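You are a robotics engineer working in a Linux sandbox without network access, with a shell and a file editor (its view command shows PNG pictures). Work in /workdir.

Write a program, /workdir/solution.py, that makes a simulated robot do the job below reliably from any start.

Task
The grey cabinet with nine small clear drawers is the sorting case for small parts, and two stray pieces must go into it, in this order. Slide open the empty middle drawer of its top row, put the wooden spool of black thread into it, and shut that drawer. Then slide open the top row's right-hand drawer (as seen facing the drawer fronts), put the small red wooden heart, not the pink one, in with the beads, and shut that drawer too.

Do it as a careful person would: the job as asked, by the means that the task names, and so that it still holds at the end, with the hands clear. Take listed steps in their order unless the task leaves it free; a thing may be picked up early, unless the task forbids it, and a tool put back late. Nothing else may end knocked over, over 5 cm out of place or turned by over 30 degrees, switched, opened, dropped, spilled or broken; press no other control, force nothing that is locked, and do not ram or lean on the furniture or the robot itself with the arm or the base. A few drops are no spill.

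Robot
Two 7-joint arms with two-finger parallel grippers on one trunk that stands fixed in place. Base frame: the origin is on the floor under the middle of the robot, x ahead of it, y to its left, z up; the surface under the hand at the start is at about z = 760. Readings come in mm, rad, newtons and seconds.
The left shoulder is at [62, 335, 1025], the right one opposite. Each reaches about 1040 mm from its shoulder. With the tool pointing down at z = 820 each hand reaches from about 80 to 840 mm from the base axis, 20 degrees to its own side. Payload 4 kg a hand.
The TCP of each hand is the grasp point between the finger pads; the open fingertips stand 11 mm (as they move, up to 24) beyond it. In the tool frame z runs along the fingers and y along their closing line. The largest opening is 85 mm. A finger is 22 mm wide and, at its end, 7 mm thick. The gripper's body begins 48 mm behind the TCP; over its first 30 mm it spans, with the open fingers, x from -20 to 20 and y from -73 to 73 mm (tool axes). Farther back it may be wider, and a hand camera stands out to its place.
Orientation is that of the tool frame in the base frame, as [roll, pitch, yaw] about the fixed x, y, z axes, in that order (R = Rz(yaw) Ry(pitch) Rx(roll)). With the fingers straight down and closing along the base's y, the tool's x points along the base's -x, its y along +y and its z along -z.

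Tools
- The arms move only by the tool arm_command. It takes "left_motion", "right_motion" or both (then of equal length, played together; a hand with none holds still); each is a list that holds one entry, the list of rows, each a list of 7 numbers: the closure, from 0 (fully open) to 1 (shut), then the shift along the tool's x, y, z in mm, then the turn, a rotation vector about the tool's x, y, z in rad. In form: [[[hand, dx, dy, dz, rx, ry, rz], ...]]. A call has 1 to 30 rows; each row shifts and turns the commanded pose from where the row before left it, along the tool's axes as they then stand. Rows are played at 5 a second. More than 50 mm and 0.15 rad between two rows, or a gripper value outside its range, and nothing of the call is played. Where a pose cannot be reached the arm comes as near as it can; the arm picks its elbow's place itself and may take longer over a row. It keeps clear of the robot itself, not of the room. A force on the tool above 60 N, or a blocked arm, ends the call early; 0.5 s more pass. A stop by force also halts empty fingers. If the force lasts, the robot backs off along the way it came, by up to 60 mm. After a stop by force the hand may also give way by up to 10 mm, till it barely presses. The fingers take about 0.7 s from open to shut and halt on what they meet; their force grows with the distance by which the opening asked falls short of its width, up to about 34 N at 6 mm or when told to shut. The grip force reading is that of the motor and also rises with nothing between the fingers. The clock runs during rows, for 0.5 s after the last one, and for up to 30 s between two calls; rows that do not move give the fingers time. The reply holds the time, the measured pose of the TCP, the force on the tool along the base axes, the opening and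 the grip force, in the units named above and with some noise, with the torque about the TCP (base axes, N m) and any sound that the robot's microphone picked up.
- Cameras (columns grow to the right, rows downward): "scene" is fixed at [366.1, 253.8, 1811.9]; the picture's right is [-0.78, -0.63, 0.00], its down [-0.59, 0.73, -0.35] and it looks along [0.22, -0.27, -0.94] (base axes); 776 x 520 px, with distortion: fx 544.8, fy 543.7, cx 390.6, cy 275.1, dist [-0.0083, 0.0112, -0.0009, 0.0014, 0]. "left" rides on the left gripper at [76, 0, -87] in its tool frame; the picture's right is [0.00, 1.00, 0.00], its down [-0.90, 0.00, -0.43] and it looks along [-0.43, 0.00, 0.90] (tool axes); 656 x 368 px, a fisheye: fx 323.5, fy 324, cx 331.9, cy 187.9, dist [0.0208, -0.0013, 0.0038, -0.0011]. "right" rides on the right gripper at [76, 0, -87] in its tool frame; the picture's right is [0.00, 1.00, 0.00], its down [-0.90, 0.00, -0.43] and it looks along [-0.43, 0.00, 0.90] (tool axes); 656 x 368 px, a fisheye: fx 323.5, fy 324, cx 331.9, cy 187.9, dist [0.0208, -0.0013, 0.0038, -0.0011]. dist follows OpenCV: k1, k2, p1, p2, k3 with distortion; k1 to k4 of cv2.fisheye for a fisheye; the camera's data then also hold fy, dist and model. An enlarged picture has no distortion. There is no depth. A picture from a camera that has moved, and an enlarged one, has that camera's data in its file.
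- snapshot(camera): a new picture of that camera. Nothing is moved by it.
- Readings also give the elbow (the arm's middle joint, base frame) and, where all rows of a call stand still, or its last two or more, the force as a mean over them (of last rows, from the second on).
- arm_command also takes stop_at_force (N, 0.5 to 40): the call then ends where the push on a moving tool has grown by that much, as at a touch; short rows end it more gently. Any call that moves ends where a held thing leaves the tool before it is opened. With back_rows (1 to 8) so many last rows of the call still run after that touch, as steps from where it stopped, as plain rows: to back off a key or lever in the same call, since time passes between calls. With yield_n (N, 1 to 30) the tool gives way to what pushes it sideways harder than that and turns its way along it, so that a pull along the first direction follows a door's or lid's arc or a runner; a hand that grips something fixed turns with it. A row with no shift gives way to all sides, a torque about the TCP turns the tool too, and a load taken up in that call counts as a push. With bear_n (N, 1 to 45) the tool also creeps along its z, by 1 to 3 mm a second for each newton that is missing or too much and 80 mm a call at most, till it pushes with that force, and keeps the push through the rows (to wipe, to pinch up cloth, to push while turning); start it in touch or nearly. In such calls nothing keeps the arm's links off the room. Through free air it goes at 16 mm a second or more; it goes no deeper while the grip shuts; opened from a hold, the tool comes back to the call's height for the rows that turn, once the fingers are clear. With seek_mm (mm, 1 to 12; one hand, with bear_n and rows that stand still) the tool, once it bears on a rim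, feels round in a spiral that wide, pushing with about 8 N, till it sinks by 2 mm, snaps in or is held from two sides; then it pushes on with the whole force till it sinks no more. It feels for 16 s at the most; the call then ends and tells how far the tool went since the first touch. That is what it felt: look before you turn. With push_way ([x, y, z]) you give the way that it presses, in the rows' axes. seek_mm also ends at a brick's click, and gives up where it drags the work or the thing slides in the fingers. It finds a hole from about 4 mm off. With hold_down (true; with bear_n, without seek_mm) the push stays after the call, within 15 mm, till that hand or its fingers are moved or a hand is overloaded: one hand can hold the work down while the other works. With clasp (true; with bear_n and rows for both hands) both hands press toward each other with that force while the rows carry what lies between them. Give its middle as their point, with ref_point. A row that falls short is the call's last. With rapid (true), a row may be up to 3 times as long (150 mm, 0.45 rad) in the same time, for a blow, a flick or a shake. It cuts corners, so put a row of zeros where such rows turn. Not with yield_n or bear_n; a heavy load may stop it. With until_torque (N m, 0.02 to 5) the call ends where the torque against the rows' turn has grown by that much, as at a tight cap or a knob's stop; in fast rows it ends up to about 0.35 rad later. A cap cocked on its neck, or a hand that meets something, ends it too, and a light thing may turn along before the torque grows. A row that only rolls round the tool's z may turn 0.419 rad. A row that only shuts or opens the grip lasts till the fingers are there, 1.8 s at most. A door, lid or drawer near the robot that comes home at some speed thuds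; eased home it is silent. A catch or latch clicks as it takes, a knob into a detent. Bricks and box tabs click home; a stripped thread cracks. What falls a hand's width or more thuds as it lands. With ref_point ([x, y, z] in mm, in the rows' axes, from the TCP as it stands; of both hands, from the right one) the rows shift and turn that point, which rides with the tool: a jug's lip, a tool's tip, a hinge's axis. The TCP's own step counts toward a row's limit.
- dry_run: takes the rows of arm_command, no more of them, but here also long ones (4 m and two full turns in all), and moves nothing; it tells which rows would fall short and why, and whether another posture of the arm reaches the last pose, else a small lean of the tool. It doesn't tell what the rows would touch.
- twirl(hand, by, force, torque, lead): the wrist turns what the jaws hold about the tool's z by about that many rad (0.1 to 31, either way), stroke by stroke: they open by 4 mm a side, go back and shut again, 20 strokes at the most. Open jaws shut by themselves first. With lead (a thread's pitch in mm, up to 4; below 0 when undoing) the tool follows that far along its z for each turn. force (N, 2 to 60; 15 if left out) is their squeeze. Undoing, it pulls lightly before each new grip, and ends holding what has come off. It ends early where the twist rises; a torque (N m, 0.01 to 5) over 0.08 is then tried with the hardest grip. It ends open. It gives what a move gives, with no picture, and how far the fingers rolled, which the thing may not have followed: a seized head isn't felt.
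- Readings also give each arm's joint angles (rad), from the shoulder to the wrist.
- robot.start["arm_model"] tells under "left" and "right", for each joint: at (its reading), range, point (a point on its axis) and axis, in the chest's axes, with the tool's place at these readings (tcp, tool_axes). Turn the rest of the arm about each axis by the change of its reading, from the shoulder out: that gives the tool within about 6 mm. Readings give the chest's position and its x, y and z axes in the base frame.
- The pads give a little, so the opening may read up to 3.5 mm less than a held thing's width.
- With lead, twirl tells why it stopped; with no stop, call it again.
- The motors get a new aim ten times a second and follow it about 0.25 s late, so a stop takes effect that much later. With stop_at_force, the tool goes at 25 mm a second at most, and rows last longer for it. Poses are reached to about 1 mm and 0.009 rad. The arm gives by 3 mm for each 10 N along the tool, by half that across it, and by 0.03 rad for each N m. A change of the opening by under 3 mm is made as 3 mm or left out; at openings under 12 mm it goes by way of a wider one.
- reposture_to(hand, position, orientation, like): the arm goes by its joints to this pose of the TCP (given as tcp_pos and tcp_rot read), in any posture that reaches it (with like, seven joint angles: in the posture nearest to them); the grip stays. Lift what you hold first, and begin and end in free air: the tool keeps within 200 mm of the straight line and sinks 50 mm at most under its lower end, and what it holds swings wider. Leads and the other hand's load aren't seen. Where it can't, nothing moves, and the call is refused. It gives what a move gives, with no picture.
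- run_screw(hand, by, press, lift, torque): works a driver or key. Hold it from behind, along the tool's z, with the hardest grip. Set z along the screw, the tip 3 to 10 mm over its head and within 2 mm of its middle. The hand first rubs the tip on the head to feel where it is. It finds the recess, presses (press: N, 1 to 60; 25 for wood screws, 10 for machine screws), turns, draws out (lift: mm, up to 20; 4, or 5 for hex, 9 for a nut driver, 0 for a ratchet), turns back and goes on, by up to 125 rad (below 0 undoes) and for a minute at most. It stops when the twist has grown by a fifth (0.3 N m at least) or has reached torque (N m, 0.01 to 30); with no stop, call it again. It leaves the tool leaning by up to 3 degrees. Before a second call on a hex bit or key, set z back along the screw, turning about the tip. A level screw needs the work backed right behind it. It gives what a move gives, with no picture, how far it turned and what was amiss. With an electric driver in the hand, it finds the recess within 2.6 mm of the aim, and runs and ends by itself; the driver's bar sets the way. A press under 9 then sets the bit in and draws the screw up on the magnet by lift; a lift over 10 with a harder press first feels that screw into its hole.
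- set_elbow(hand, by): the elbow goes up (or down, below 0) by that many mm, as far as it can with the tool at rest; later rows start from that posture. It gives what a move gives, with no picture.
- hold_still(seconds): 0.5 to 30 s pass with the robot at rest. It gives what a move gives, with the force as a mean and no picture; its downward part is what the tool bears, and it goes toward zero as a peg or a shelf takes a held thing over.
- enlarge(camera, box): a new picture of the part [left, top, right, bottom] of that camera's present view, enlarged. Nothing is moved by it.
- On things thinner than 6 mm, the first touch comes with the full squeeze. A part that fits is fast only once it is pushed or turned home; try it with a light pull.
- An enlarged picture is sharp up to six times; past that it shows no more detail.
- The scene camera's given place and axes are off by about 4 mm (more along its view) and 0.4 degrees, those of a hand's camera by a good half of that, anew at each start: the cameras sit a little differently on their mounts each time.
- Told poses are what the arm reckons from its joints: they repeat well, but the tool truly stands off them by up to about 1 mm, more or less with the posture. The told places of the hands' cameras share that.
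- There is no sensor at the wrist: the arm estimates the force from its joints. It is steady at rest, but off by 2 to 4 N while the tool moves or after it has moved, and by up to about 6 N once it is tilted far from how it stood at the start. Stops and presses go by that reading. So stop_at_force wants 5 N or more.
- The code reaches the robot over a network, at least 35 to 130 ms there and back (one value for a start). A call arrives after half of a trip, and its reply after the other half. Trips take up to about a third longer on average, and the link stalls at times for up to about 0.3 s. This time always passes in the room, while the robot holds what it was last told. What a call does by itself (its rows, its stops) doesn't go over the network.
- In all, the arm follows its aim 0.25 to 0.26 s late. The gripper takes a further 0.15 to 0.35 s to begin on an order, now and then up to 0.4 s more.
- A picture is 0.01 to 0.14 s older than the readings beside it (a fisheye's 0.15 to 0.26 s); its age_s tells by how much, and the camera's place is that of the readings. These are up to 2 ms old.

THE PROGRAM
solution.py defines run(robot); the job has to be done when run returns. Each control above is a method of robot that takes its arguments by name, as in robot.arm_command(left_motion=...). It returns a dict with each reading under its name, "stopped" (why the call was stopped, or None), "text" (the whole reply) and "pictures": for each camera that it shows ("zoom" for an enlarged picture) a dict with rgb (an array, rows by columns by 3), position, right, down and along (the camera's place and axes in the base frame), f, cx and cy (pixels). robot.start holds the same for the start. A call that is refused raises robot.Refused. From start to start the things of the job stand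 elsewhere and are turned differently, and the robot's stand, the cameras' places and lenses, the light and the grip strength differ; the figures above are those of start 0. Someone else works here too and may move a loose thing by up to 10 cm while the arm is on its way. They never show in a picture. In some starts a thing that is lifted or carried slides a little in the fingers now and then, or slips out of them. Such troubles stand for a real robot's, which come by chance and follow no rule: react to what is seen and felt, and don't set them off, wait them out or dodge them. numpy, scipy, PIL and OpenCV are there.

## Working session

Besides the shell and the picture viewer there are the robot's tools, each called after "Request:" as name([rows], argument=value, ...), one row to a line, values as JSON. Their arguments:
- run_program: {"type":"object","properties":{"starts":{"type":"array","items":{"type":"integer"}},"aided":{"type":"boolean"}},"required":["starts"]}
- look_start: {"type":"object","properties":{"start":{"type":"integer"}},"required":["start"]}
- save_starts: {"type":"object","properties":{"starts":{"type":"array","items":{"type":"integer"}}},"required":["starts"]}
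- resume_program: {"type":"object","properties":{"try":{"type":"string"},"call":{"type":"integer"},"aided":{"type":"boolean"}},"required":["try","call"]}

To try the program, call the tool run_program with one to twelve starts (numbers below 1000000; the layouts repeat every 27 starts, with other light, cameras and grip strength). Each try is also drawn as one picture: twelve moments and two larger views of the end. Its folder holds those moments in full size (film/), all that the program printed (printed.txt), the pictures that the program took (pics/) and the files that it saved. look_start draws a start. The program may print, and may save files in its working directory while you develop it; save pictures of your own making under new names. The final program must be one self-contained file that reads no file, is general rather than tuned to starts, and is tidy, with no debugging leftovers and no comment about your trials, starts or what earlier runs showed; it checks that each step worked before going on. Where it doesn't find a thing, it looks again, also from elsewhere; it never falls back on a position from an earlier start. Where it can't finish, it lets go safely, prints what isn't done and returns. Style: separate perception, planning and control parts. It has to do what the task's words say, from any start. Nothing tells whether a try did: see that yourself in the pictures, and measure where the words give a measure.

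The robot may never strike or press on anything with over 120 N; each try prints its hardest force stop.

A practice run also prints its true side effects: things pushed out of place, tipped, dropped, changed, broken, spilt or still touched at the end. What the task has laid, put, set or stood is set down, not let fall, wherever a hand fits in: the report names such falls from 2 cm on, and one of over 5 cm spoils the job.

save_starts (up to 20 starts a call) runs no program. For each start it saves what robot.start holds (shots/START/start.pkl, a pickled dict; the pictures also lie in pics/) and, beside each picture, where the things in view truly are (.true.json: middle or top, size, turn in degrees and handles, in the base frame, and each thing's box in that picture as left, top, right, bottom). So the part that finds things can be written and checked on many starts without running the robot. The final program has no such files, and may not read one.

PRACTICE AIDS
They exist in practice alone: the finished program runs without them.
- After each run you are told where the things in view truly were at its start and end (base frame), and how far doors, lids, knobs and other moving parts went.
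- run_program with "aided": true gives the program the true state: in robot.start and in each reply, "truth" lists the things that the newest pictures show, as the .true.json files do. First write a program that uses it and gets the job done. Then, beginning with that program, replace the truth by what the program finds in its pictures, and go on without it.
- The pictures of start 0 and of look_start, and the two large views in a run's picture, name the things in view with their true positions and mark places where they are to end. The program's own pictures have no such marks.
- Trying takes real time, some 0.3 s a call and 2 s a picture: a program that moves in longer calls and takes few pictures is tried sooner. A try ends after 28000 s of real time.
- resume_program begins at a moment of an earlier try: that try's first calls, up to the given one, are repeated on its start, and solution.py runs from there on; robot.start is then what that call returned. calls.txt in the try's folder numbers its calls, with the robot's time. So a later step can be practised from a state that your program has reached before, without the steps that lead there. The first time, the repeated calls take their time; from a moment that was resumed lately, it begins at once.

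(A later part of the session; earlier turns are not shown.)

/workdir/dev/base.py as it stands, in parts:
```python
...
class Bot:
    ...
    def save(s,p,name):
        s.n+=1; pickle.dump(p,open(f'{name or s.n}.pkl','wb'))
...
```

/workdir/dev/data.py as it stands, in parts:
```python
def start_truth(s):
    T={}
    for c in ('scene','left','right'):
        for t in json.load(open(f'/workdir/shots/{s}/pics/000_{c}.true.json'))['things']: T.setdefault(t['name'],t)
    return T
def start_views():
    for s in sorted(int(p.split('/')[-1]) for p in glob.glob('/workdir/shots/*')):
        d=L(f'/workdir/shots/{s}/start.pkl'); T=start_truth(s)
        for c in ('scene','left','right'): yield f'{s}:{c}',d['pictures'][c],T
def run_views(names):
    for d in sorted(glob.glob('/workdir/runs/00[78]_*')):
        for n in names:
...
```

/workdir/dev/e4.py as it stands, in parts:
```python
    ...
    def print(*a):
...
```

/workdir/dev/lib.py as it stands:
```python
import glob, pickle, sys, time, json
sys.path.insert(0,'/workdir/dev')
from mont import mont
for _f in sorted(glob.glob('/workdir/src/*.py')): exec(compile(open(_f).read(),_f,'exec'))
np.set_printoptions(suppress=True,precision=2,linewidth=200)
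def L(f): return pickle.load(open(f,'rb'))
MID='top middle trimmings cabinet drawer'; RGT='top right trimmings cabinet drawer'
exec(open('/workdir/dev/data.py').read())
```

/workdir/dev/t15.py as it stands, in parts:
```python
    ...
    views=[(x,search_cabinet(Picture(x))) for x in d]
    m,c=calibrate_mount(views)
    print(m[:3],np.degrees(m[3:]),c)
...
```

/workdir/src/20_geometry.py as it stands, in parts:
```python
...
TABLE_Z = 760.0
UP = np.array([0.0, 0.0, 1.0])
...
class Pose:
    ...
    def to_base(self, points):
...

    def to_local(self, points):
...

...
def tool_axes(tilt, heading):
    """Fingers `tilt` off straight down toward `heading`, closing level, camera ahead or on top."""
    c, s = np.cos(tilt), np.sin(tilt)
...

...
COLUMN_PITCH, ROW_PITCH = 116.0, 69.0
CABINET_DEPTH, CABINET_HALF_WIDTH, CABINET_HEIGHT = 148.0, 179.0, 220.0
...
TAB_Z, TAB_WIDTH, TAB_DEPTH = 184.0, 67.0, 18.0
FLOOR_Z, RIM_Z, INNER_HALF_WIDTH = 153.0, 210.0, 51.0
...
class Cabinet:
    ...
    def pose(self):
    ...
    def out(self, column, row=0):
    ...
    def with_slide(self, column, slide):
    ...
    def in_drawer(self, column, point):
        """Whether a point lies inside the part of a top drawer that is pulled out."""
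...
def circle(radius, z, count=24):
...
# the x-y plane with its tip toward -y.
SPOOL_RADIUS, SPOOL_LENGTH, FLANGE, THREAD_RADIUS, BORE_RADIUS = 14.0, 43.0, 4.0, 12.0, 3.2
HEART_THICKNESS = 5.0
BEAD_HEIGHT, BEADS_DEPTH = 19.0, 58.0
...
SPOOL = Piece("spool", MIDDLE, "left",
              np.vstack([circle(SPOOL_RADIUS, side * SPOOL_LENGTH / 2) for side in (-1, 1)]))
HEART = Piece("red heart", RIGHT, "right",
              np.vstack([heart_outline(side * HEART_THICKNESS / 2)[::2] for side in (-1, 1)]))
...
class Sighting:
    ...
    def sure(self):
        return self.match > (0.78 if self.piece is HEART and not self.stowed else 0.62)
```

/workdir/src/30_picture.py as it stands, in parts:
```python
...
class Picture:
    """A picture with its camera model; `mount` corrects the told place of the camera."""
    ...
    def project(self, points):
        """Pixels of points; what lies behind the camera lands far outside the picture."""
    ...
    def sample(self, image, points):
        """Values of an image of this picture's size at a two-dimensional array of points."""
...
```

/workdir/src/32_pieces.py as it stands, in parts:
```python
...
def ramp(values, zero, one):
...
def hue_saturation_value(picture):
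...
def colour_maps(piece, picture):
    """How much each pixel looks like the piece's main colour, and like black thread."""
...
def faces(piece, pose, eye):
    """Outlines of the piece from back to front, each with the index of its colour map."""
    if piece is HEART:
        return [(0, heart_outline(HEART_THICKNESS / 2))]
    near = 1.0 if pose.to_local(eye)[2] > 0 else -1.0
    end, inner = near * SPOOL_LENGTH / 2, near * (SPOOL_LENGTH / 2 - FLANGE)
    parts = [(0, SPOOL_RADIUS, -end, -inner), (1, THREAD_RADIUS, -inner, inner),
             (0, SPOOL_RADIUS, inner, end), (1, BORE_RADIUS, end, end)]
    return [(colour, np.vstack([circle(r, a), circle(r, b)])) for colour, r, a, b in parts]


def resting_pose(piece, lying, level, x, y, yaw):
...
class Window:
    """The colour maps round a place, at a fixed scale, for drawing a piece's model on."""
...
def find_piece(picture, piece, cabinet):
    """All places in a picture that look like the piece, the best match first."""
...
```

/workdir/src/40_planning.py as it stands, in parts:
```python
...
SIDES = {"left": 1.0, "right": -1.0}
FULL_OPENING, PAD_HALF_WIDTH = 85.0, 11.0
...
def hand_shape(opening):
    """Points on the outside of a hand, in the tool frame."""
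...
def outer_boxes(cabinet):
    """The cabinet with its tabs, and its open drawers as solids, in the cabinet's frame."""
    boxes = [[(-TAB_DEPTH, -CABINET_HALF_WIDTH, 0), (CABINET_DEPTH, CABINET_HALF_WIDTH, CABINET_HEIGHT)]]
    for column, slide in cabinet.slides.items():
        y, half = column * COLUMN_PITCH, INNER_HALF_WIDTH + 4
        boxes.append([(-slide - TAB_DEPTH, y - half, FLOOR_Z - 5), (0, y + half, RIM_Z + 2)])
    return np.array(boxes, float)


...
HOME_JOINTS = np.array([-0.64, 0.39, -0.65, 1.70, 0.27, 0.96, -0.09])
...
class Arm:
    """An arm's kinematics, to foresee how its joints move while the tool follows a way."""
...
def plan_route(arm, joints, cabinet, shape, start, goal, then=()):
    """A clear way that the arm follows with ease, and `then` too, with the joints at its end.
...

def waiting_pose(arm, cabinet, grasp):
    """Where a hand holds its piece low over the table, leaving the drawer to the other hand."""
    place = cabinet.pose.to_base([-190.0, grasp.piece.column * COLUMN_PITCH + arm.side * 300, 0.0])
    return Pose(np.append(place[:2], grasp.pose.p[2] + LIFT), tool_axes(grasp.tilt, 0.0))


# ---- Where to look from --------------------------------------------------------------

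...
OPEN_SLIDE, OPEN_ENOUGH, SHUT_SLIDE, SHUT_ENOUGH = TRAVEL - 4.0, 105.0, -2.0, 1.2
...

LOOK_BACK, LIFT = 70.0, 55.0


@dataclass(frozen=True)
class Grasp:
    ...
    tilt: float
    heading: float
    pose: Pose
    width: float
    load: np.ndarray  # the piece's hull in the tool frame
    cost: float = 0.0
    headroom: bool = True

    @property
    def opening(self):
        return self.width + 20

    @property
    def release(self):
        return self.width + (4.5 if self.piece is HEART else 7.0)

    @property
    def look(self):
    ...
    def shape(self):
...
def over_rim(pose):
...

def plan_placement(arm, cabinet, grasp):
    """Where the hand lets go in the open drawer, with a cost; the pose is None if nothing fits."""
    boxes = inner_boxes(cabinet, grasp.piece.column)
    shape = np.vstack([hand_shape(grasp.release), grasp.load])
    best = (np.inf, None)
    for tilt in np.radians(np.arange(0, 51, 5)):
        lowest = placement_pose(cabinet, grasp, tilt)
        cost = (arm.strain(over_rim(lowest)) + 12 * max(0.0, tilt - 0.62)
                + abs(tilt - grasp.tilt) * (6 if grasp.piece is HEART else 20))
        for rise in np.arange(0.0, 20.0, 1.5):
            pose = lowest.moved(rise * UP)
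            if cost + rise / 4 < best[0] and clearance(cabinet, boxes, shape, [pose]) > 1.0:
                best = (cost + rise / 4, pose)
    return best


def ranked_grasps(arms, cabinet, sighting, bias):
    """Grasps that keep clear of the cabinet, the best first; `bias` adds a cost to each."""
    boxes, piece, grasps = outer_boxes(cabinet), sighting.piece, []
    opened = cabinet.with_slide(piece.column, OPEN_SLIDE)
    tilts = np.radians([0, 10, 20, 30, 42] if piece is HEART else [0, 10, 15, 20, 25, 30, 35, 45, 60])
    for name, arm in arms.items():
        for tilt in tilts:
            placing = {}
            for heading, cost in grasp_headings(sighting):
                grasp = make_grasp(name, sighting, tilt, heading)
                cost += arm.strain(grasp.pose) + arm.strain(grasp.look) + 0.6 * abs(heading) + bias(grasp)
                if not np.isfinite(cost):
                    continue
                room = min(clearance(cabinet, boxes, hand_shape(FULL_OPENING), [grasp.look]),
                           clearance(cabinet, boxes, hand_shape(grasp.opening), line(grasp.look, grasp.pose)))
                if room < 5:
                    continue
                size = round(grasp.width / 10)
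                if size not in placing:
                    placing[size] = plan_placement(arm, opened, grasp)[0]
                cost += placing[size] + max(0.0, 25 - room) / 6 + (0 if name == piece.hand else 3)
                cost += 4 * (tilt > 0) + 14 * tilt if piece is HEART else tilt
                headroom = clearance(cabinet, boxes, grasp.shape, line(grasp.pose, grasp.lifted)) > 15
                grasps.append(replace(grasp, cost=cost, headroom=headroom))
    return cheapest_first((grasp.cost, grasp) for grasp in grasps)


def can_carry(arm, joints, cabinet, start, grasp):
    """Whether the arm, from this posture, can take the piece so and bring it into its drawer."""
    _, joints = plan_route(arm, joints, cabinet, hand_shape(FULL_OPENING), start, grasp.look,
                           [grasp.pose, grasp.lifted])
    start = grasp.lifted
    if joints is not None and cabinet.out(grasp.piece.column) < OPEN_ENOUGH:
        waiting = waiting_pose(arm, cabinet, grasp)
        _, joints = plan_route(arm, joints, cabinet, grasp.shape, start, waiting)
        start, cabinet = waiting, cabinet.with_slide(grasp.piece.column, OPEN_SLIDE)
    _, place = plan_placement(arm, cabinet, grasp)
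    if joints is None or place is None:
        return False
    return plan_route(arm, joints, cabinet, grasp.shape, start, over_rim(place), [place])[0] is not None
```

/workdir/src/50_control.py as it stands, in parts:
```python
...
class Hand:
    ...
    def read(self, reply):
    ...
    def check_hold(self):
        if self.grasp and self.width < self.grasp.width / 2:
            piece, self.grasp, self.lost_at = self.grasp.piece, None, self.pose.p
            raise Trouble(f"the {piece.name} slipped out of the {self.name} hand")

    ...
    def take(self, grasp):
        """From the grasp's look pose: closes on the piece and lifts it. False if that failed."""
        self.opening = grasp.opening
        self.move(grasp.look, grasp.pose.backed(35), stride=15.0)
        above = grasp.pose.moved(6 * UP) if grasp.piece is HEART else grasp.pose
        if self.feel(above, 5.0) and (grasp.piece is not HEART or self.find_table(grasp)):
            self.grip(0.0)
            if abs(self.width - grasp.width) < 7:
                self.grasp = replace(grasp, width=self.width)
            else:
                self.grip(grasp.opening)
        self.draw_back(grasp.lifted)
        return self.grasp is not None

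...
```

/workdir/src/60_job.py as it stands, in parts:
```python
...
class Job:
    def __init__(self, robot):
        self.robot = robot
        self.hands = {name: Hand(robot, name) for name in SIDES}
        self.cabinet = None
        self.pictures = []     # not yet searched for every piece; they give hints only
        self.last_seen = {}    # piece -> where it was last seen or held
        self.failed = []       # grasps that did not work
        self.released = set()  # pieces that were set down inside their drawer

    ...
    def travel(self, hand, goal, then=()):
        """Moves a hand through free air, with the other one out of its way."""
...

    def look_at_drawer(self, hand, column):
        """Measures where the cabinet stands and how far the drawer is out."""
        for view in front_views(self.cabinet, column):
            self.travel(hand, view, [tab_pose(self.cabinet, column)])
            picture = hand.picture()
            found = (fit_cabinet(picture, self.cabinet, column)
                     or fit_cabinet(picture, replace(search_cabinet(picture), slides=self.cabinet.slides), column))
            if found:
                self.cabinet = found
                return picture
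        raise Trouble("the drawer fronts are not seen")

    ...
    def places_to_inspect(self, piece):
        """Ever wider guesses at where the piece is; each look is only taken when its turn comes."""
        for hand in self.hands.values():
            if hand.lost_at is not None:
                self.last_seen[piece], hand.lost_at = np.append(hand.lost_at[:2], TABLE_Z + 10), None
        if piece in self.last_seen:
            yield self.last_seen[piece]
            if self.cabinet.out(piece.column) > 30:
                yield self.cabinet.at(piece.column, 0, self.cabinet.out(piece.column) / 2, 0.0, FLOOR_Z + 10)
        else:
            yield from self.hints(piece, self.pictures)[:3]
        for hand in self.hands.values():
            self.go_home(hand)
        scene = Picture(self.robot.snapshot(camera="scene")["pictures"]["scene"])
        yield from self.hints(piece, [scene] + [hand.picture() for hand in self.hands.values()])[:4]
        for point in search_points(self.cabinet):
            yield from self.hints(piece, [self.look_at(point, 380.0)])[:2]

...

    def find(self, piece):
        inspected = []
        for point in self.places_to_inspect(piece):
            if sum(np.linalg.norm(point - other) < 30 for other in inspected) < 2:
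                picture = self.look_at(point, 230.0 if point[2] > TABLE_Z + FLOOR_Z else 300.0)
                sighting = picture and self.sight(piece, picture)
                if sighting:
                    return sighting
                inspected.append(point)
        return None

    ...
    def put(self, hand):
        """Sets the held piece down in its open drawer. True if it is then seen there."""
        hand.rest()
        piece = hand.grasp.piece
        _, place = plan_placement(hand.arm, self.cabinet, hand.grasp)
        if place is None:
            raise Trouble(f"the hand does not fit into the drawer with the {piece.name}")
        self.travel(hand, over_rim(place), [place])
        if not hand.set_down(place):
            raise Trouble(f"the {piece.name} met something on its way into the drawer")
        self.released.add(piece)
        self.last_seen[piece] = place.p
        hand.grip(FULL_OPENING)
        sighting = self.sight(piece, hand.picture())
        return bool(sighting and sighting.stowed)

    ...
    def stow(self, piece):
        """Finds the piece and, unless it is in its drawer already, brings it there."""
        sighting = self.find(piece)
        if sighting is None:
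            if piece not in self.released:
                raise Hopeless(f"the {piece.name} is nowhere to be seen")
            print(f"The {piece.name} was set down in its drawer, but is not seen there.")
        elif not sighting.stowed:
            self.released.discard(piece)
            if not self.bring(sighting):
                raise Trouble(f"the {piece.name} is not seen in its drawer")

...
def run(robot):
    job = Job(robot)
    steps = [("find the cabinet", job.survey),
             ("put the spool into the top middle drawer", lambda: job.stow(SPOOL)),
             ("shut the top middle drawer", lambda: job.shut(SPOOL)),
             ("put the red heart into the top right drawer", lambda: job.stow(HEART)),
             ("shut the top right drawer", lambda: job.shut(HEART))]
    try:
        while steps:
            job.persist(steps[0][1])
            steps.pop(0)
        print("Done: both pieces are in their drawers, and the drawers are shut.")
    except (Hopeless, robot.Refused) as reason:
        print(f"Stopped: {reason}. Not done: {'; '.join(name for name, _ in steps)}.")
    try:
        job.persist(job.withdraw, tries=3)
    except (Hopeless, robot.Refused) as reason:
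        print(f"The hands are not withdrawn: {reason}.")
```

```bash
cd /workdir; awk '$1>120 && $1<200' runs/015_start60/log.txt | grep -v '   cmd' | grep -v choose | cut -c1-170; cat dev/mont.py; cat > dev/crop.py <<'E'
exec(open('/workdir/dev/lib.py').read())
from PIL import Image
def crop(run,n,pt,half=45,S=320):
    d=L(f'/workdir/runs/{run}/p{n}.pkl'); P=Picture(d); u,v=P.project(np.array(pt,float))
    r=half*P.focal[0]/np.linalg.norm(P.pose.p-pt)
    return np.array(Image.fromarray(d['rgb']).crop((int(u-r),int(v-r),int(u+r),int(v+r))).resize((S,S),Image.BICUBIC))
def sheet(ims,cols=5,name='view/crop.png'):
    S=ims[0].shape[0]; rows=(len(ims)+cols-1)//cols; W=np.zeros((rows*S,cols*S,3),np.uint8)
    for i,m in enumerate(ims): W[i//cols*S:(i//cols+1)*S,i%cols*S:(i%cols+1)*S]=m
    Image.fromarray(W).save('/workdir/'+name)
E
python3 - <<'E'
exec(open('/workdir/dev/crop.py').read())
ims=[crop('015_start59',n,[749,115,784]) for n in (9,14,15,16)]+[crop('015_start63',9,[750,202,774])]+[crop('015_start60',n,[407,111,774]) for n in (14,15,16,17,18)]
sheet(ims)
E
```

```text
 120.8 sight  [spool pic15]  -> S(spool [407.2, 111.0, 774.0] lying m0.68) 
 125.9 feel left [P([403.5, 111.6, 788.1] t15 h-8) 5.0]  -> True at [403.3, 111.6, 787.4] w48.4
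 128.0 grip left [0.0]  -> None at [403.3, 111.7, 787.6] w16.4
 129.6 grip left [48.0]  -> None at [403.3, 111.7, 787.6] w48.4
 131.6 take left [G(left P([403.5, 111.6, 788.1] t15 h-8) w28.0 c3.9)]  -> False at [403.6, 111.6, 843.6] w48.4
 133.2 grip left [85.0]  -> None at [403.7, 111.5, 843.6] w85.3
 136.7 look_at  [[407.2, 111.0, 774.0] 300.0]  -> pic16 
 136.7 sight  [spool pic16]  -> S(spool [407.6, 111.2, 774.0] lying m0.73) 
 149.9 sight  [spool pic17]  -> S(spool [408.0, 110.9, 774.0] lying m0.68) 
 155.5 feel right [P([411.8, 110.3, 788.1] t15 h171) 5.0]  -> True at [411.9, 109.6, 788.4] w48.4
 157.9 grip right [0.0]  -> None at [411.5, 110.0, 788.9] w16.4
 159.3 grip right [48.0]  -> None at [411.4, 110.0, 787.9] w48.4
 161.2 take right [G(right P([411.8, 110.3, 788.1] t15 h171) w28.0 c6.3)]  -> False at [410.8, 110.2, 843.5] w48.4
 162.8 grip right [85.0]  -> None at [410.8, 110.3, 843.4] w85.3
 173.2 look_at  [[408.0, 110.9, 774.0] 300.0]  -> pic18 
 173.2 sight  [spool pic18]  -> S(spool [406.9, 112.2, 774.0] lying m0.73) 
 177.9 sight  [spool pic19]  -> S(spool [407.7, 112.1, 774.0] lying m0.70) 
 183.9 feel left [P([407.0, 107.5, 786.8] t20 h80) 5.0]  -> True at [406.8, 107.8, 786.3] w63.2
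 185.8 grip left [0.0]  -> None at [406.8, 107.7, 786.5] w43.2
 187.8 take left [G(left P([407.0, 107.5, 786.8] t20 h80) w43.0 c9.1)]  -> True at [406.8, 107.6, 841.7] w43.2
 197.3 feel left [P([674.6, -32.5, 970.3] t20 h-0) 5.0]  -> True at [675.4, -32.9, 971.1] w42.9
import pickle, sys, cv2, numpy as np
def mont(ims, cols, out, scale=1.0, labels=None):
    h=max(i.shape[0] for i in ims); w=max(i.shape[1] for i in ims)
    rows=(len(ims)+cols-1)//cols
    M=np.zeros((rows*h,cols*w,3),np.uint8)
    for k,i in enumerate(ims):
        i=np.ascontiguousarray(i).copy()
        if labels: cv2.putText(i,str(labels[k]),(5,22),0,0.7,(255,255,0),2)
        M[k//cols*h:k//cols*h+i.shape[0],k%cols*w:k%cols*w+i.shape[1]]=i
    if scale!=1: M=cv2.resize(M,None,fx=scale,fy=scale,interpolation=cv2.INTER_AREA if scale<1 else cv2.INTER_CUBIC)
    cv2.imwrite(out,M[:,:,::-1])
if __name__=='__main__':
    cam=sys.argv[1]; out=sys.argv[2]; cols=int(sys.argv[3]); sc=float(sys.argv[4]); ss=list(map(int,sys.argv[5:]))
    mont([pickle.load(open(f'shots/{s}/start.pkl','rb'))['pictures'][cam]['rgb'] for s in ss],cols,out,sc,ss)
```

View /workdir/view/crop.png

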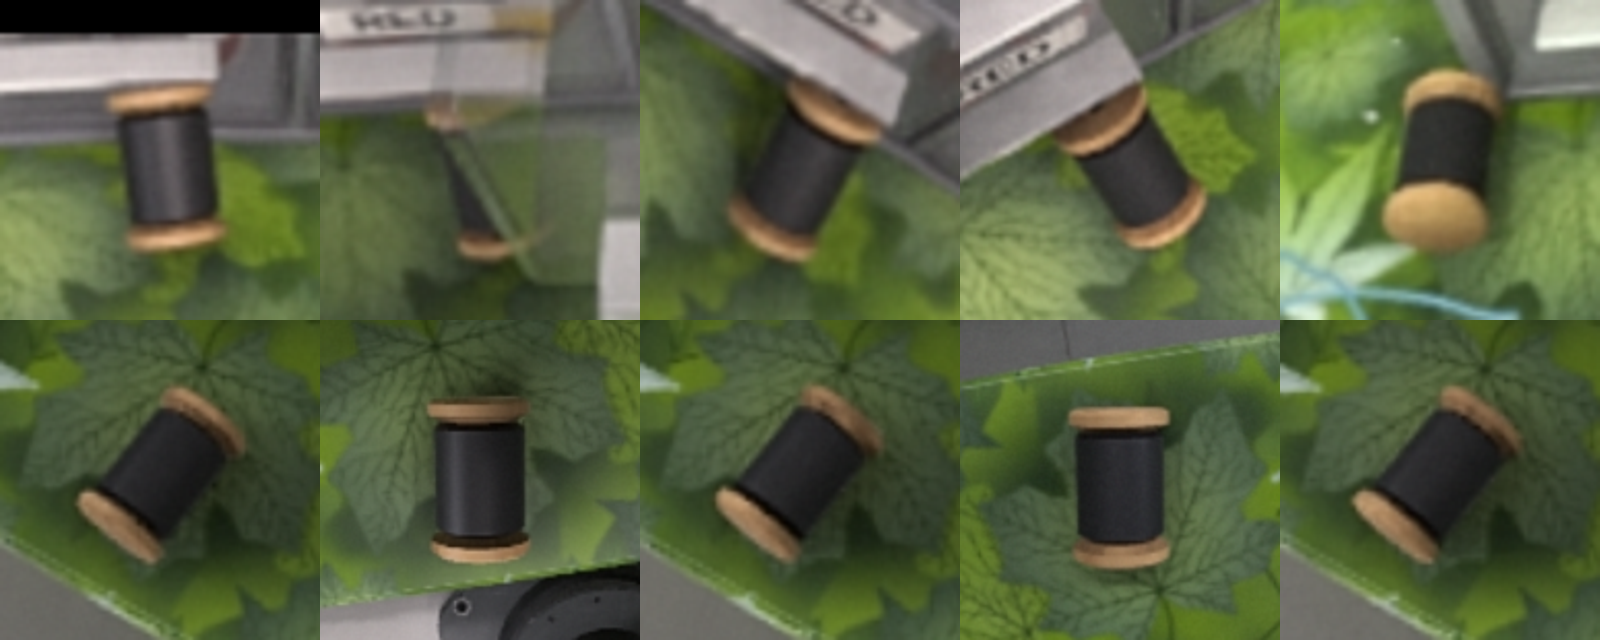

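```bash
cd /workdir; cat > dev/t17.py <<'E'
exec(open('/workdir/dev/lib.py').read())
import re
def pics(run):
    """(n, cabinet) for the pictures that were searched"""
    cab=None; out={}
    for l in open(f'{run}/log.txt'):
        m=re.findall(r'C\(([-\d.]+) ([-\d.]+) ([-\d.]+) (\{.*?\})\)',l)
        if m and ('look_at_drawer' in l or 'calibrate' in l): x,y,a,s=m[-1]; cab=Cabinet(float(x),float(y),np.radians(float(a)),eval(s))
        m=re.search(r'(?:look_at|sight).*pic(\d+)',l)
        if m and cab: out[int(m.group(1))]=cab
    return out
if __name__=='__main__':
  piece=SPOOL if sys.argv[1]=='s' else HEART
  for run in sorted(sum([glob.glob(g) for g in sys.argv[2:]],[])):
    o=[]
    for n,cab in pics(run).items():
        P=Picture(L(f'{run}/p{n}.pkl'))
        f=[s for s in find_piece(P,piece,cab) if np.linalg.norm(s.pose.p-P.pose.p)<430 and s.match>0.35 and not (s.match>0.75 and not s.lying)]
        if f: o.append(f'{n}:'+','.join(f"{s.pose.p.round().astype(int).tolist()}{'L' if s.lying else ''}{s.match:.2f}".replace(' ','') for s in f))
    print(run[5:],*o)
E
python3 dev/t17.py s 'runs/01[345]_*'; python3 dev/t17.py h 'runs/01[345]_*'
```

```text
013_start54 10:[684,74,934]0.66 13:[439,-288,782]0.42 16:[354,-288,774]L0.44,[374,-360,782]0.36 17:[335,-198,774]L0.39,[318,-222,774]L0.38 18:[570,-206,774]L0.36,[562,-170,774]L0.35 19:[477,188,774]L0.40,[479,124,782]0.35 20:[585,-277,774]L0.39,[574,196,774]L0.39,[547,-310,782]0.38
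013_start56 8:[400,128,774]L0.40 13:[731,19,934]0.68 15:[417,-170,782]0.42
013_start58 10:[728,17,934]0.61
013_start61 7:[520,99,774]L0.39 10:[733,-31,934]0.70
013_start66 5:[712,259,774]L0.38 10:[783,-31,934]0.67
013_start69 10:[721,20,934]0.64
014_start71 7:[527,256,774]L0.36 12:[725,23,934]0.67
014_start74 10:[729,-32,934]0.64
014_start79 5:[460,169,774]L0.45 8:[419,-264,774]L0.35 10:[786,26,934]0.67
014_start93 5:[715,260,774]L0.42 10:[783,-28,934]0.65
015_start55 6:[611,234,782]0.39 9:[715,-8,927]L0.84 10:[717,-9,927]L0.78
015_start57 10:[703,-5,927]L0.66 11:[713,-2,927]L0.45
015_start59 9:[753,114,774]L0.42 15:[749,113,774]L0.53 16:[748,112,774]L0.45 21:[710,116,774]L0.37,[760,117,782]0.37 22:[725,-416,774]L0.38
015_start60 6:[589,85,782]0.56 7:[590,85,782]0.72 14:[409,112,774]L0.75 15:[409,111,774]L0.67 16:[409,113,774]L0.72 17:[407,110,774]L0.60 18:[409,114,774]L0.73 19:[408,114,774]L0.70 20:[679,-32,927]L0.69 21:[683,-32,927]L0.58
015_start62 8:[405,-423,774]L0.36 20:[1105,-269,774]L0.37 22:[708,-459,774]L0.37
015_start63 7:[596,151,774]L0.42 9:[752,201,774]L0.69 10:[752,203,774]L0.65 11:[752,203,774]L0.66 12:[752,203,774]L0.66 13:[752,203,774]L0.66 14:[752,203,774]L0.65 15:[752,203,774]L0.65
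013_start54 15:[646,-78,916]0.45 18:[635,-79,916]0.50 19:[651,-80,916]0.46
013_start56 10:[557,-199,762]0.52 13:[555,-197,762]0.55 19:[684,-132,916]0.49
013_start58 18:[683,-139,916]0.50 19:[742,-100,916]0.71
013_start61 16:[686,-185,916]0.48
013_start66 16:[734,-186,916]0.47
013_start69 16:[686,-136,916]0.45
014_start71 18:[682,-138,916]0.45
014_start74 16:[687,-184,916]0.52 17:[757,-148,916]0.69
014_start79 14:[695,-246,762]0.64 16:[735,-130,916]0.48
014_start93 16:[734,-181,916]0.51 17:[795,-140,916]0.63
015_start55 19:[633,-130,916]0.62
015_start57 19:[681,-184,916]0.47
015_start59
015_start60 27:[633,-184,916]0.59
015_start62 17:[692,-181,916]0.64 19:[682,-175,916]0.71 21:[683,-177,916]0.70 23:[686,-184,916]0.49 24:[752,-146,916]0.72
015_start63
```

```bash
cd /workdir; cat > dev/t18.py <<'E'
exec(open('/workdir/dev/crop.py').read())
exec(open('/workdir/dev/t17.py').read().split("if __name__")[0])
cases=[('015_start60',14,[407,111,774]),('015_start60',15,[407,111,774]),('015_start60',17,[407,111,774]),('015_start63',9,[752,202,774]),('015_start63',12,[752,202,774]),('015_start59',16,[749,115,784]),('013_start58',5,[548,312,781]),('015_start57',10,[703,-5,927])]
top=[];mid=[];bot=[]
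for run,n,pt in cases:
    P=Picture(L(f'runs/{run}/p{n}.pkl')); cab=pics('runs/'+run)[n]; maps=colour_maps(SPOOL,P)
    s=min(find_piece(P,SPOOL,cab),key=lambda s:np.linalg.norm(s.pose.p-pt))
    W=Window(P,maps,SPOOL,s.pose.p)
    steps=(np.arange(128)-64)*.8
    pts=s.pose.p+steps[None,:,None]*W.axes[:,0]+steps[:,None,None]*W.axes[:,1]
    rgb=P.sample(P.rgb,pts)
    drawn=np.zeros((128,128,3),np.uint8)
    for colour,outline in faces(SPOOL,s.pose,W.eye):
        local=(s.pose.to_base(outline)-W.eye)@W.axes
        px=np.round((local[:,:2]/local[:,2:]*W.depth/.8+64)*16).astype(np.int32)
        cv2.fillPoly(drawn,[cv2.convexHull(px)],(0,0,255) if colour else (255,200,0),8,4)
    m=np.dstack([W.main*255,W.main*200,W.black*255]).astype(np.uint8)
    z=lambda a:cv2.resize(a[24:104,24:104],(200,200),interpolation=cv2.INTER_CUBIC)
    top.append(z(rgb));mid.append(z(m));bot.append(z((drawn*.5+m*.5).astype(np.uint8))); print(run,n,round(s.match,2))
sheet(top+mid+bot,len(cases))
E
python3 dev/t18.py
```

```text
015_start60 14 0.75
015_start60 15 0.67
015_start60 17 0.6
015_start63 9 0.69
015_start63 12 0.66
015_start59 16 0.45
013_start58 5 0.76
015_start57 10 0.66
```

View /workdir/view/crop.png

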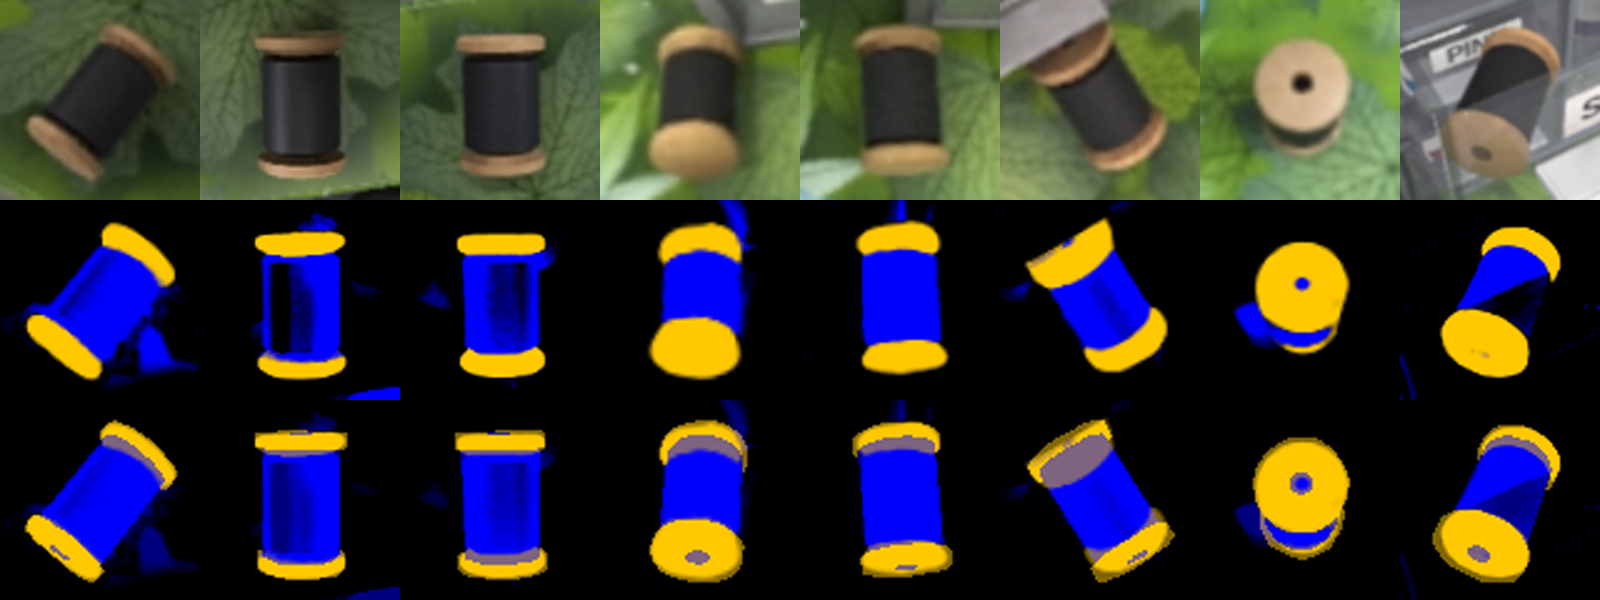

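```bash
cd /workdir; cat > dev/t19.py <<'E'
exec(open('/workdir/dev/lib.py').read())
exec(open('/workdir/dev/t17.py').read().split("if __name__")[0])
import os
if not os.path.exists('dev/spoolset.pkl'):
    S=[]
    for run in sorted(glob.glob('runs/01[345]_*')):
        pc=pics(run); true=[]
        for l in open(f'{run}/log.txt'):
            m=re.search(r'sight  \[spool pic\d+\]  -> S\(spool (\[.*?\]) (lying)?',l)
            if m: true.append((np.array(eval(m.group(1))),bool(m.group(2))))
        if run.endswith('59'): true.append((np.array([749,114,776.]),'wedged'))
        for n,cab in pc.items(): S.append((run,n,cab,true))
    pickle.dump([(r,n,(c.x,c.y,c.yaw,c.slides),t) for r,n,c,t in S],open('dev/spoolset.pkl','wb'))
S=L('dev/spoolset.pkl')
GAP,RT,RF,RB,B0,B1=map(float,sys.argv[1:7])
def faces(piece,pose,eye):
    near=1.0 if pose.to_local(eye)[2]>0 else -1.0
    end,inner=near*SPOOL_LENGTH/2,near*(SPOOL_LENGTH/2-FLANGE); th=inner-near*GAP
    parts=[(0,RF,-end,-inner),(1,RT,-th,inner),(0,RF,inner,end),(1,RB,end,end)]
    return [(c,np.vstack([circle(r,a),circle(r,b)])) for c,r,a,b in parts]
def colour_maps(piece,picture):
    hue,saturation,value=hue_saturation_value(picture)
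    around=cv2.GaussianBlur(value,(0,0),25)
    wood=(ramp(hue,8,16)*ramp(hue,58,44)*ramp(saturation,0.14,0.24)*ramp(saturation,0.8,0.68))
    chroma=saturation*value; rel=value/np.maximum(around,0.2)
    black=ramp(rel,0.75,0.5)*ramp(chroma,0.13,0.08)
    if B0>0: black=np.maximum(black,ramp(value,B0,B1)*ramp(chroma,0.07,0.04))
    return wood*(1-black),black
T={False:[],True:[],'wedged':[]};F=[]
for run,n,c,true in S:
    P=Picture(L(f'{run}/p{n}.pkl'))
    for s in find_piece(P,SPOOL,Cabinet(*c)):
        if np.linalg.norm(s.pose.p-P.pose.p)>430: continue
        k=[t for p,t in true if np.linalg.norm(p-s.pose.p)<25]
        (T[k[0]] if k else F).append(round(s.match,2))
print(sys.argv[1:],'up',np.percentile(T[False],[5,15,50]),'lying',sorted(T[True]),'wedged',sorted(T['wedged']),'false',sorted(F)[-6:])
E
(python3 dev/t19.py 0 12 14 3.2 0 0; python3 dev/t19.py 2.5 11.7 13.6 2.6 0 0; python3 dev/t19.py 2.5 11.7 13.6 2.6 0.4 0.3) & (sleep 3; python3 dev/t19.py 1.5 11.7 13.6 2.6 0 0;  python3 dev/t19.py 3.5 11.5 13.5 2.4 0 0;  python3 dev/t19.py 2.5 11.7 13.6 2.6 0.48 0.36); wait
```

```text
['0', '12', '14', '3.2', '0', '0'] up [0.61 0.67 0.83] lying [np.float64(0.45), np.float64(0.58), np.float64(0.6), np.float64(0.65), np.float64(0.65), np.float64(0.65), np.float64(0.66), np.float64(0.66), np.float64(0.66), np.float64(0.66), np.float64(0.67), np.float64(0.69), np.float64(0.69), np.float64(0.7), np.float64(0.72), np.float64(0.73), np.float64(0.75), np.float64(0.78), np.float64(0.84)] wedged [np.float64(0.32), np.float64(0.37), np.float64(0.42), np.float64(0.45), np.float64(0.53)] false [np.float64(0.42), np.float64(0.42), np.float64(0.42), np.float64(0.42), np.float64(0.44), np.float64(0.45)]
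['1.5', '11.7', '13.6', '2.6', '0', '0'] up [0.64 0.67 0.85] lying [np.float64(0.5), np.float64(0.65), np.float64(0.68), np.float64(0.73), np.float64(0.73), np.float64(0.73), np.float64(0.73), np.float64(0.73), np.float64(0.73), np.float64(0.74), np.float64(0.74), np.float64(0.75), np.float64(0.75), np.float64(0.76), np.float64(0.8), np.float64(0.8), np.float64(0.81), np.float64(0.83), np.float64(0.85)] wedged [np.float64(0.34), np.float64(0.39), np.float64(0.45), np.float64(0.5), np.float64(0.57)] false [np.float64(0.4), np.float64(0.41), np.float64(0.42), np.float64(0.43), np.float64(0.43), np.float64(0.43)]
['2.5', '11.7', '13.6', '2.6', '0', '0'] up [0.63 0.67 0.86] lying [np.float64(0.51), np.float64(0.65), np.float64(0.71), np.float64(0.72), np.float64(0.73), np.float64(0.75), np.float64(0.77), np.float64(0.77), np.float64(0.77), np.float64(0.77), np.float64(0.78), np.float64(0.78), np.float64(0.78), np.float64(0.79), np.float64(0.82), np.float64(0.84), np.float64(0.84), np.float64(0.85), np.float64(0.86)] wedged [np.float64(0.35), np.float64(0.39), np.float64(0.46), np.float64(0.53), np.float64(0.59)] false [np.float64(0.42), np.float64(0.42), np.float64(0.43), np.float64(0.43), np.float64(0.43), np.float64(0.44)]
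['3.5', '11.5', '13.5', '2.4', '0', '0'] up [0.62 0.67 0.87] lying [np.float64(0.51), np.float64(0.67), np.float64(0.68), np.float64(0.71), np.float64(0.77), np.float64(0.78), np.float64(0.79), np.float64(0.81), np.float64(0.82), np.float64(0.82), np.float64(0.82), np.float64(0.83), np.float64(0.83), np.float64(0.83), np.float64(0.84), np.float64(0.85), np.float64(0.85), np.float64(0.86), np.float64(0.86)] wedged [np.float64(0.36), np.float64(0.41), np.float64(0.48), np.float64(0.56), np.float64(0.62)] false [np.float64(0.41), np.float64(0.41), np.float64(0.42), np.float64(0.43), np.float64(0.43), np.float64(0.45)]
['2.5', '11.7', '13.6', '2.6', '0.4', '0.3'] up [0.59 0.66 0.86] lying [np.float64(0.52), np.float64(0.71), np.float64(0.76), np.float64(0.77), np.float64(0.77), np.float64(0.77), np.float64(0.77), np.float64(0.78), np.float64(0.78), np.float64(0.79), np.float64(0.79), np.float64(0.81), np.float64(0.82), np.float64(0.83), np.float64(0.83), np.float64(0.85), np.float64(0.86), np.float64(0.86), np.float64(0.88)] wedged [np.float64(0.36), np.float64(0.39), np.float64(0.5), np.float64(0.54), np.float64(0.61)] false [np.float64(0.42), np.float64(0.43), np.float64(0.43), np.float64(0.43), np.float64(0.46), np.float64(0.47)]
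['2.5', '11.7', '13.6', '2.6', '0.48', '0.36'] up [0.59 0.65 0.86] lying [np.float64(0.53), np.float64(0.73), np.float64(0.76), np.float64(0.77), np.float64(0.77), np.float64(0.77), np.float64(0.77), np.float64(0.78), np.float64(0.78), np.float64(0.79), np.float64(0.79), np.float64(0.81), np.float64(0.82), np.float64(0.83), np.float64(0.85), np.float64(0.85), np.float64(0.86), np.float64(0.86), np.float64(0.88)] wedged [np.float64(0.36), np.float64(0.39), np.float64(0.51), np.float64(0.54), np.float64(0.61)] false [np.float64(0.42), np.float64(0.43), np.float64(0.43), np.float64(0.43), np.float64(0.46), np.float64(0.48)]
```

```bash
cd /workdir; cp -r src /tmp/src_bak1; python3 - <<'E'
def sub(p,*pairs):
    s=open(p).read()
    for a,b in pairs:
        assert s.count(a)==1,(p,a,s.count(a))
        s=s.replace(a,b)
    open(p,'w').write(s)
sub('src/20_geometry.py',
('''SPOOL_RADIUS, SPOOL_LENGTH, FLANGE, THREAD_RADIUS, BORE_RADIUS = 14.0, 43.0, 4.0, 12.0, 3.2
''','''SPOOL_RADIUS, SPOOL_LENGTH, FLANGE, BORE_RADIUS = 13.7, 43.0, 4.0, 2.5
THREAD_RADIUS, THREAD_LENGTH, BARREL_RADIUS = 11.6, 29.0, 8.0
'''),
('''(0.78 if self.piece is HEART and not self.stowed else 0.62)''','''(0.78 if self.piece is HEART else 0.55)'''))
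sub('src/32_pieces.py',
('''(1, THREAD_RADIUS, -inner, inner),''','''(1, THREAD_RADIUS, -near * THREAD_LENGTH / 2, inner),'''))
sub('src/40_planning.py',
('''    boxes = [[(-TAB_DEPTH, -CABINET_HALF_WIDTH, 0), (CABINET_DEPTH, CABINET_HALF_WIDTH, CABINET_HEIGHT)]]
''','''    far_corner, lowest_tab = (CABINET_DEPTH, CABINET_HALF_WIDTH, CABINET_HEIGHT), TAB_Z - 2 * ROW_PITCH - 5
    boxes = [[(0, -CABINET_HALF_WIDTH, 0), far_corner], [(-TAB_DEPTH, -CABINET_HALF_WIDTH, lowest_tab), far_corner]]
'''),
('''def waiting_pose(arm, cabinet, grasp):
    """Where a hand holds its piece low over the table, leaving the drawer to the other hand."""
    place = cabinet.pose.to_base([-190.0, grasp.piece.column * COLUMN_PITCH + arm.side * 300, 0.0])
    return Pose(np.append(place[:2], grasp.pose.p[2] + LIFT), tool_axes(grasp.tilt, 0.0))


''','''
'''),
('''LOOK_BACK, LIFT = 70.0, 55.0
''','''LOOK_BACK, LIFT = 70.0, 55.0
FETCH_COST = 30.0  # of a grasp that does not fit into the drawer, and only gets the piece into the open
'''),
('''    @property
    def look(self):''','''    def fits(self, width):
        """Whether fingers that halt at this width hold the piece; they may pass between flanges."""
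        return (self.width if self.piece is HEART else 2 * BARREL_RADIUS + 3) - 7 < width < self.width + 7

    @property
    def look(self):'''),
('''def plan_placement(arm, cabinet, grasp):''','''def low_pose(cabinet, grasp, back, aside):
    """The held piece low over the table, so far in front of the cabinet and beside its drawer."""
    place = cabinet.pose.to_base([-back, grasp.piece.column * COLUMN_PITCH + aside, 0.0])
    return Pose(np.append(place[:2], grasp.pose.p[2] + LIFT), tool_axes(grasp.tilt, cabinet.yaw))


def waiting_pose(arm, cabinet, grasp):
    """Where a hand waits with its piece, leaving the drawer to the other hand."""
    return low_pose(cabinet, grasp, 190.0, arm.side * 300)


def low_approach(cabinet, grasp, start, place):
    """Poses that keep a piece low, where a slip does least harm, till it is beside its drawer."""
    side = np.copysign(1.0, cabinet.pose.to_local(start.p)[1] - grasp.piece.column * COLUMN_PITCH)
    low, over = low_pose(cabinet, grasp, 140.0, side * 160), over_rim(place)
    return [low, Pose(np.append(low.p[:2], over.p[2]), over.R), over, place]


def plan_placement(arm, cabinet, grasp):'''),
('''    tilts = np.radians([0, 10, 20, 30, 42] if''','''    tilts = np.radians([0, 10, 20, 30, 42, 56] if'''),
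('''plan_placement(arm, opened, grasp)[0]
''','''min(plan_placement(arm, opened, grasp)[0], FETCH_COST)
'''),
('''    """Whether the arm, from this posture, can take the piece so and bring it into its drawer."""
    _, joints = plan_route(arm, joints, cabinet, hand_shape(FULL_OPENING), start, grasp.look,
                           [grasp.pose, grasp.lifted])
    start = grasp.lifted
    if joints is not None and cabinet.out(grasp.piece.column) < OPEN_ENOUGH:
        waiting = waiting_pose(arm, cabinet, grasp)
        _, joints = plan_route(arm, joints, cabinet, grasp.shape, start, waiting)
        start, cabinet = waiting, cabinet.with_slide(grasp.piece.column, OPEN_SLIDE)
    _, place = plan_placement(arm, cabinet, grasp)
    if joints is None or place is None:
        return False
    return plan_route(arm, joints, cabinet, grasp.shape, start, over_rim(place), [place])[0] is not None
''','''    """Whether the arm, from this posture, can take the piece so and bring it where the grasp allows."""
    shut = cabinet.out(grasp.piece.column) < OPEN_ENOUGH
    opened = cabinet.with_slide(grasp.piece.column, OPEN_SLIDE) if shut else cabinet
    _, place = plan_placement(arm, opened, grasp)
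    legs = [(cabinet, hand_shape(FULL_OPENING), [grasp.look, grasp.pose, grasp.lifted])]
    if shut or place is None:
        legs.append((cabinet, grasp.shape, [waiting_pose(arm, cabinet, grasp)]))
    if place is not None:
        legs.append((opened, grasp.shape, [over_rim(place), place]))
    for state, shape, poses in legs:
        _, joints = plan_route(arm, joints, state, shape, start, poses[0], poses[1:])
        if joints is None:
            return False
        start = poses[-1]
    return True
'''))
sub('src/50_control.py',
('''if self.grasp and self.width < self.grasp.width / 2:''','''if self.grasp and self.width < 10:'''),
('''            if abs(self.width - grasp.width) < 7:
                self.grasp = replace(grasp, width=self.width)''','''            if grasp.fits(self.width):
                self.grasp = replace(grasp, width=max(self.width, grasp.width - 2))'''))
sub('src/60_job.py',
('''        self.released = set()  # pieces that were set down inside their drawer''','''        self.released = set()  # pieces that left the hand in or over their drawer'''),
('''        for hand in self.hands.values():
            if hand.lost_at is not None:
                self.last_seen[piece], hand.lost_at = np.append(hand.lost_at[:2], TABLE_Z + 10), None
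        if piece in self.last_seen:''','''        if piece in self.last_seen:'''),
('''    def find(self, piece):
        inspected = []
''','''    def note_slip(self, piece):
        """After a slip, the piece is first sought straight below where it happened."""
        for hand in self.hands.values():
            if hand.lost_at is not None:
                below, hand.lost_at = np.append(hand.lost_at[:2], TABLE_Z + 10), None
                if self.cabinet.in_drawer(piece.column, below + FLOOR_Z * UP):
                    below += FLOOR_Z * UP
                    self.released.add(piece)
                self.last_seen[piece] = below

    def find(self, piece):
        self.note_slip(piece)
        inspected = []
'''),
('''        self.travel(hand, over_rim(place), [place])
''','''        low, *rest = low_approach(self.cabinet, hand.grasp, hand.aim, place)
        if plan_route(hand.arm, hand.joints, self.cabinet, hand.shape, hand.aim, low, rest)[0]:
            self.travel(hand, low, rest)
        self.travel(hand, over_rim(place), [place])
'''),
('''was set down in its drawer, but is not seen there.''','''went into its drawer, but is not seen there.'''),
('''             ("shut the top right drawer", lambda: job.shut(HEART))]''','''             ("shut the top right drawer", lambda: job.shut(HEART)),
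             ("see that the top middle drawer has stayed shut", lambda: job.shut(SPOOL))]'''))
E
cat dev/t14.py; grep -n -B3 -A6 'Where to look from' src/40_planning.py
```

```text
# offline planning test over all layouts
exec(open('/workdir/dev/lib.py').read())
rad=np.radians
for s in range(int(sys.argv[1]),int(sys.argv[2])):
    st=L(f'shots/{s}/start.pkl'); T=start_truth(s); arms={n:Arm(st,n) for n in SIDES}
    h=T[MID]['handles'][0]; cab=Cabinet(h[0]+7.6,h[1],0.); out=[]
    for pc,k in ((SPOOL,'thread spool'),(HEART,'wooden heart')):
        C=T[k]['centre']; sg=Sighting(pc,resting_pose(pc,False,TABLE_Z,C[0],C[1],rad(T[k]['yaw'])),TABLE_Z,1.)
        t=time.time()
        for mode,c in (('open',cab.with_slide(pc.column,OPEN_SLIDE)),('shut',cab)):
            G=ranked_grasps(arms,c,sg,lambda g:0); g=None
            for i,x in enumerate(G[:12]):
                if can_carry(arms[x.hand],HOME_JOINTS,c,arms[x.hand].home,x): g=x; break
            if g: break
        if g is None: out.append(f'{pc.name} NONE {len(G)}'); continue
        cost,pl=plan_placement(arms[g.hand],cab.with_slide(pc.column,OPEN_SLIDE),g)
        out.append(f"{pc.name[:5]} {C[0]-cab.x:.0f},{C[1]-cab.y:.0f} {mode} #{i} {g.hand[0]} t{np.degrees(g.tilt):.0f} h{np.degrees(g.heading):.0f} w{g.width:.0f} pl t{np.degrees(np.arccos(-pl.R[2,2])):.0f} z{pl.p[2]:.0f} c{cost:.1f} {time.time()-t:.1f}s")
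    # drawer views
    bad=[]
    for n,a in arms.items():
        for col in (0,-1):
            for sl in (0,113):
                c=cab.with_slide(col,sl)
                for i,v in enumerate(front_views(c,col)):
                    r,_=plan_route(a,HOME_JOINTS,c,hand_shape(85),a.home,v,[tab_pose(c,col),tab_pose(c.with_slide(col,113-sl),col),front_views(c.with_slide(col,113-sl),col)[0]])
                    if r is None: bad.append((n[0],col,sl,i))
    print(s,round(cab.x),cab.y,' | '.join(out),bad,flush=True)
163-
164-
165-
166:# ---- Where to look from --------------------------------------------------------------
167-
168-def survey_poses(arm):
169-    """Views over the table, with the camera on the robot's side of the hand."""
170-    return [Pose(np.array([x, arm.side * y, TABLE_Z + z]), tool_axes(np.radians(-tilt), np.pi))
171-            for x, y, z, tilt in ((450, 150, 360, 30), (480, 80, 340, 38), (450, 230, 400, 35))]
172-
```

```bash
cd /workdir; python3 - <<'E'
s=open('src/40_planning.py').read()
s=s.replace("\n\n\n\n# ---- Where to look from","\n\n\n# ---- Where to look from")
open('src/40_planning.py','w').write(s)
E
cat > dev/t20.py <<'E'
exec(open('/workdir/dev/lib.py').read())
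rad=np.radians
st=L('shots/0/start.pkl'); arms={n:Arm(st,n) for n in SIDES}
cab=Cabinet(float(sys.argv[1]),float(sys.argv[2]),0.)
def code(sg):
    best=None
    for mode,sl in (('o',OPEN_SLIDE),('s',0.)):
        c=cab.with_slide(sg.piece.column,sl)
        for g in ranked_grasps(arms,c,sg,lambda g:0)[:12]:
            if can_carry(arms[g.hand],HOME_JOINTS,c,arms[g.hand].home,g):
                if best is None or g.cost+2<best[1].cost: best=(mode,g)
                break
    if best is None: return '.'
    return 'F' if plan_placement(arms[best[1].hand],cab.with_slide(sg.piece.column,OPEN_SLIDE),best[1])[1] is None else best[0]
xs=eval(sys.argv[3]); ys=eval(sys.argv[4])
print('cols y',ys,' each: upright, lying 0/45/90/135, heart 0/22')
for gap in xs:
    row=[]
    for y in ys:
        t=''
        for pc,ly,yaw in [(SPOOL,0,0),(SPOOL,1,0),(SPOOL,1,45),(SPOOL,1,90),(SPOOL,1,135),(HEART,0,0),(HEART,0,22)]:
            p=resting_pose(pc,ly,TABLE_Z,0,0,rad(yaw)); reach=p.to_base(pc.hull)[:,0].max()+(18 if pc is SPOOL and not ly else 0)
            t+=code(Sighting(pc,resting_pose(pc,ly,TABLE_Z,cab.x-gap-reach,cab.y+y,rad(yaw)),TABLE_Z,1.))
        row.append(t)
    print(f'{gap:4d}',*row,flush=True)
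E
(timeout 560 python3 dev/t20.py 730 20 '[0,12,30,70]' '[-200,-116,0,116,200]' > /tmp/a.txt 2>&1 & timeout 560 python3 dev/t20.py 830 -30 '[0,12,30,70]' '[-200,-116,0,116,200]' > /tmp/b.txt 2>&1; wait); cat /tmp/a.txt /tmp/b.txt
```

```text
cols y [-200, -116, 0, 116, 200]  each: upright, lying 0/45/90/135, heart 0/22
   0 ooooooo .o.o... ....... .o.o... oooooFF
  12 oooooso oo.o... s...... oo.o... ooooooo
  30 oooosss ooooss. s.s.so. oosoooo oosoooo
  70 oooooss osossss sssssss osssooo ooooooo
cols y [-200, -116, 0, 116, 200]  each: upright, lying 0/45/90/135, heart 0/22
   0 ooooooo .o.o... ....... .s.o... oooooFF
  12 oooooso so.o... s...... oo.s... ooooooF
  30 oooosss oooosss sss.sos oosoooo oosoooo
  70 oooooss ooossss sssssss oossooo ooooooo
```

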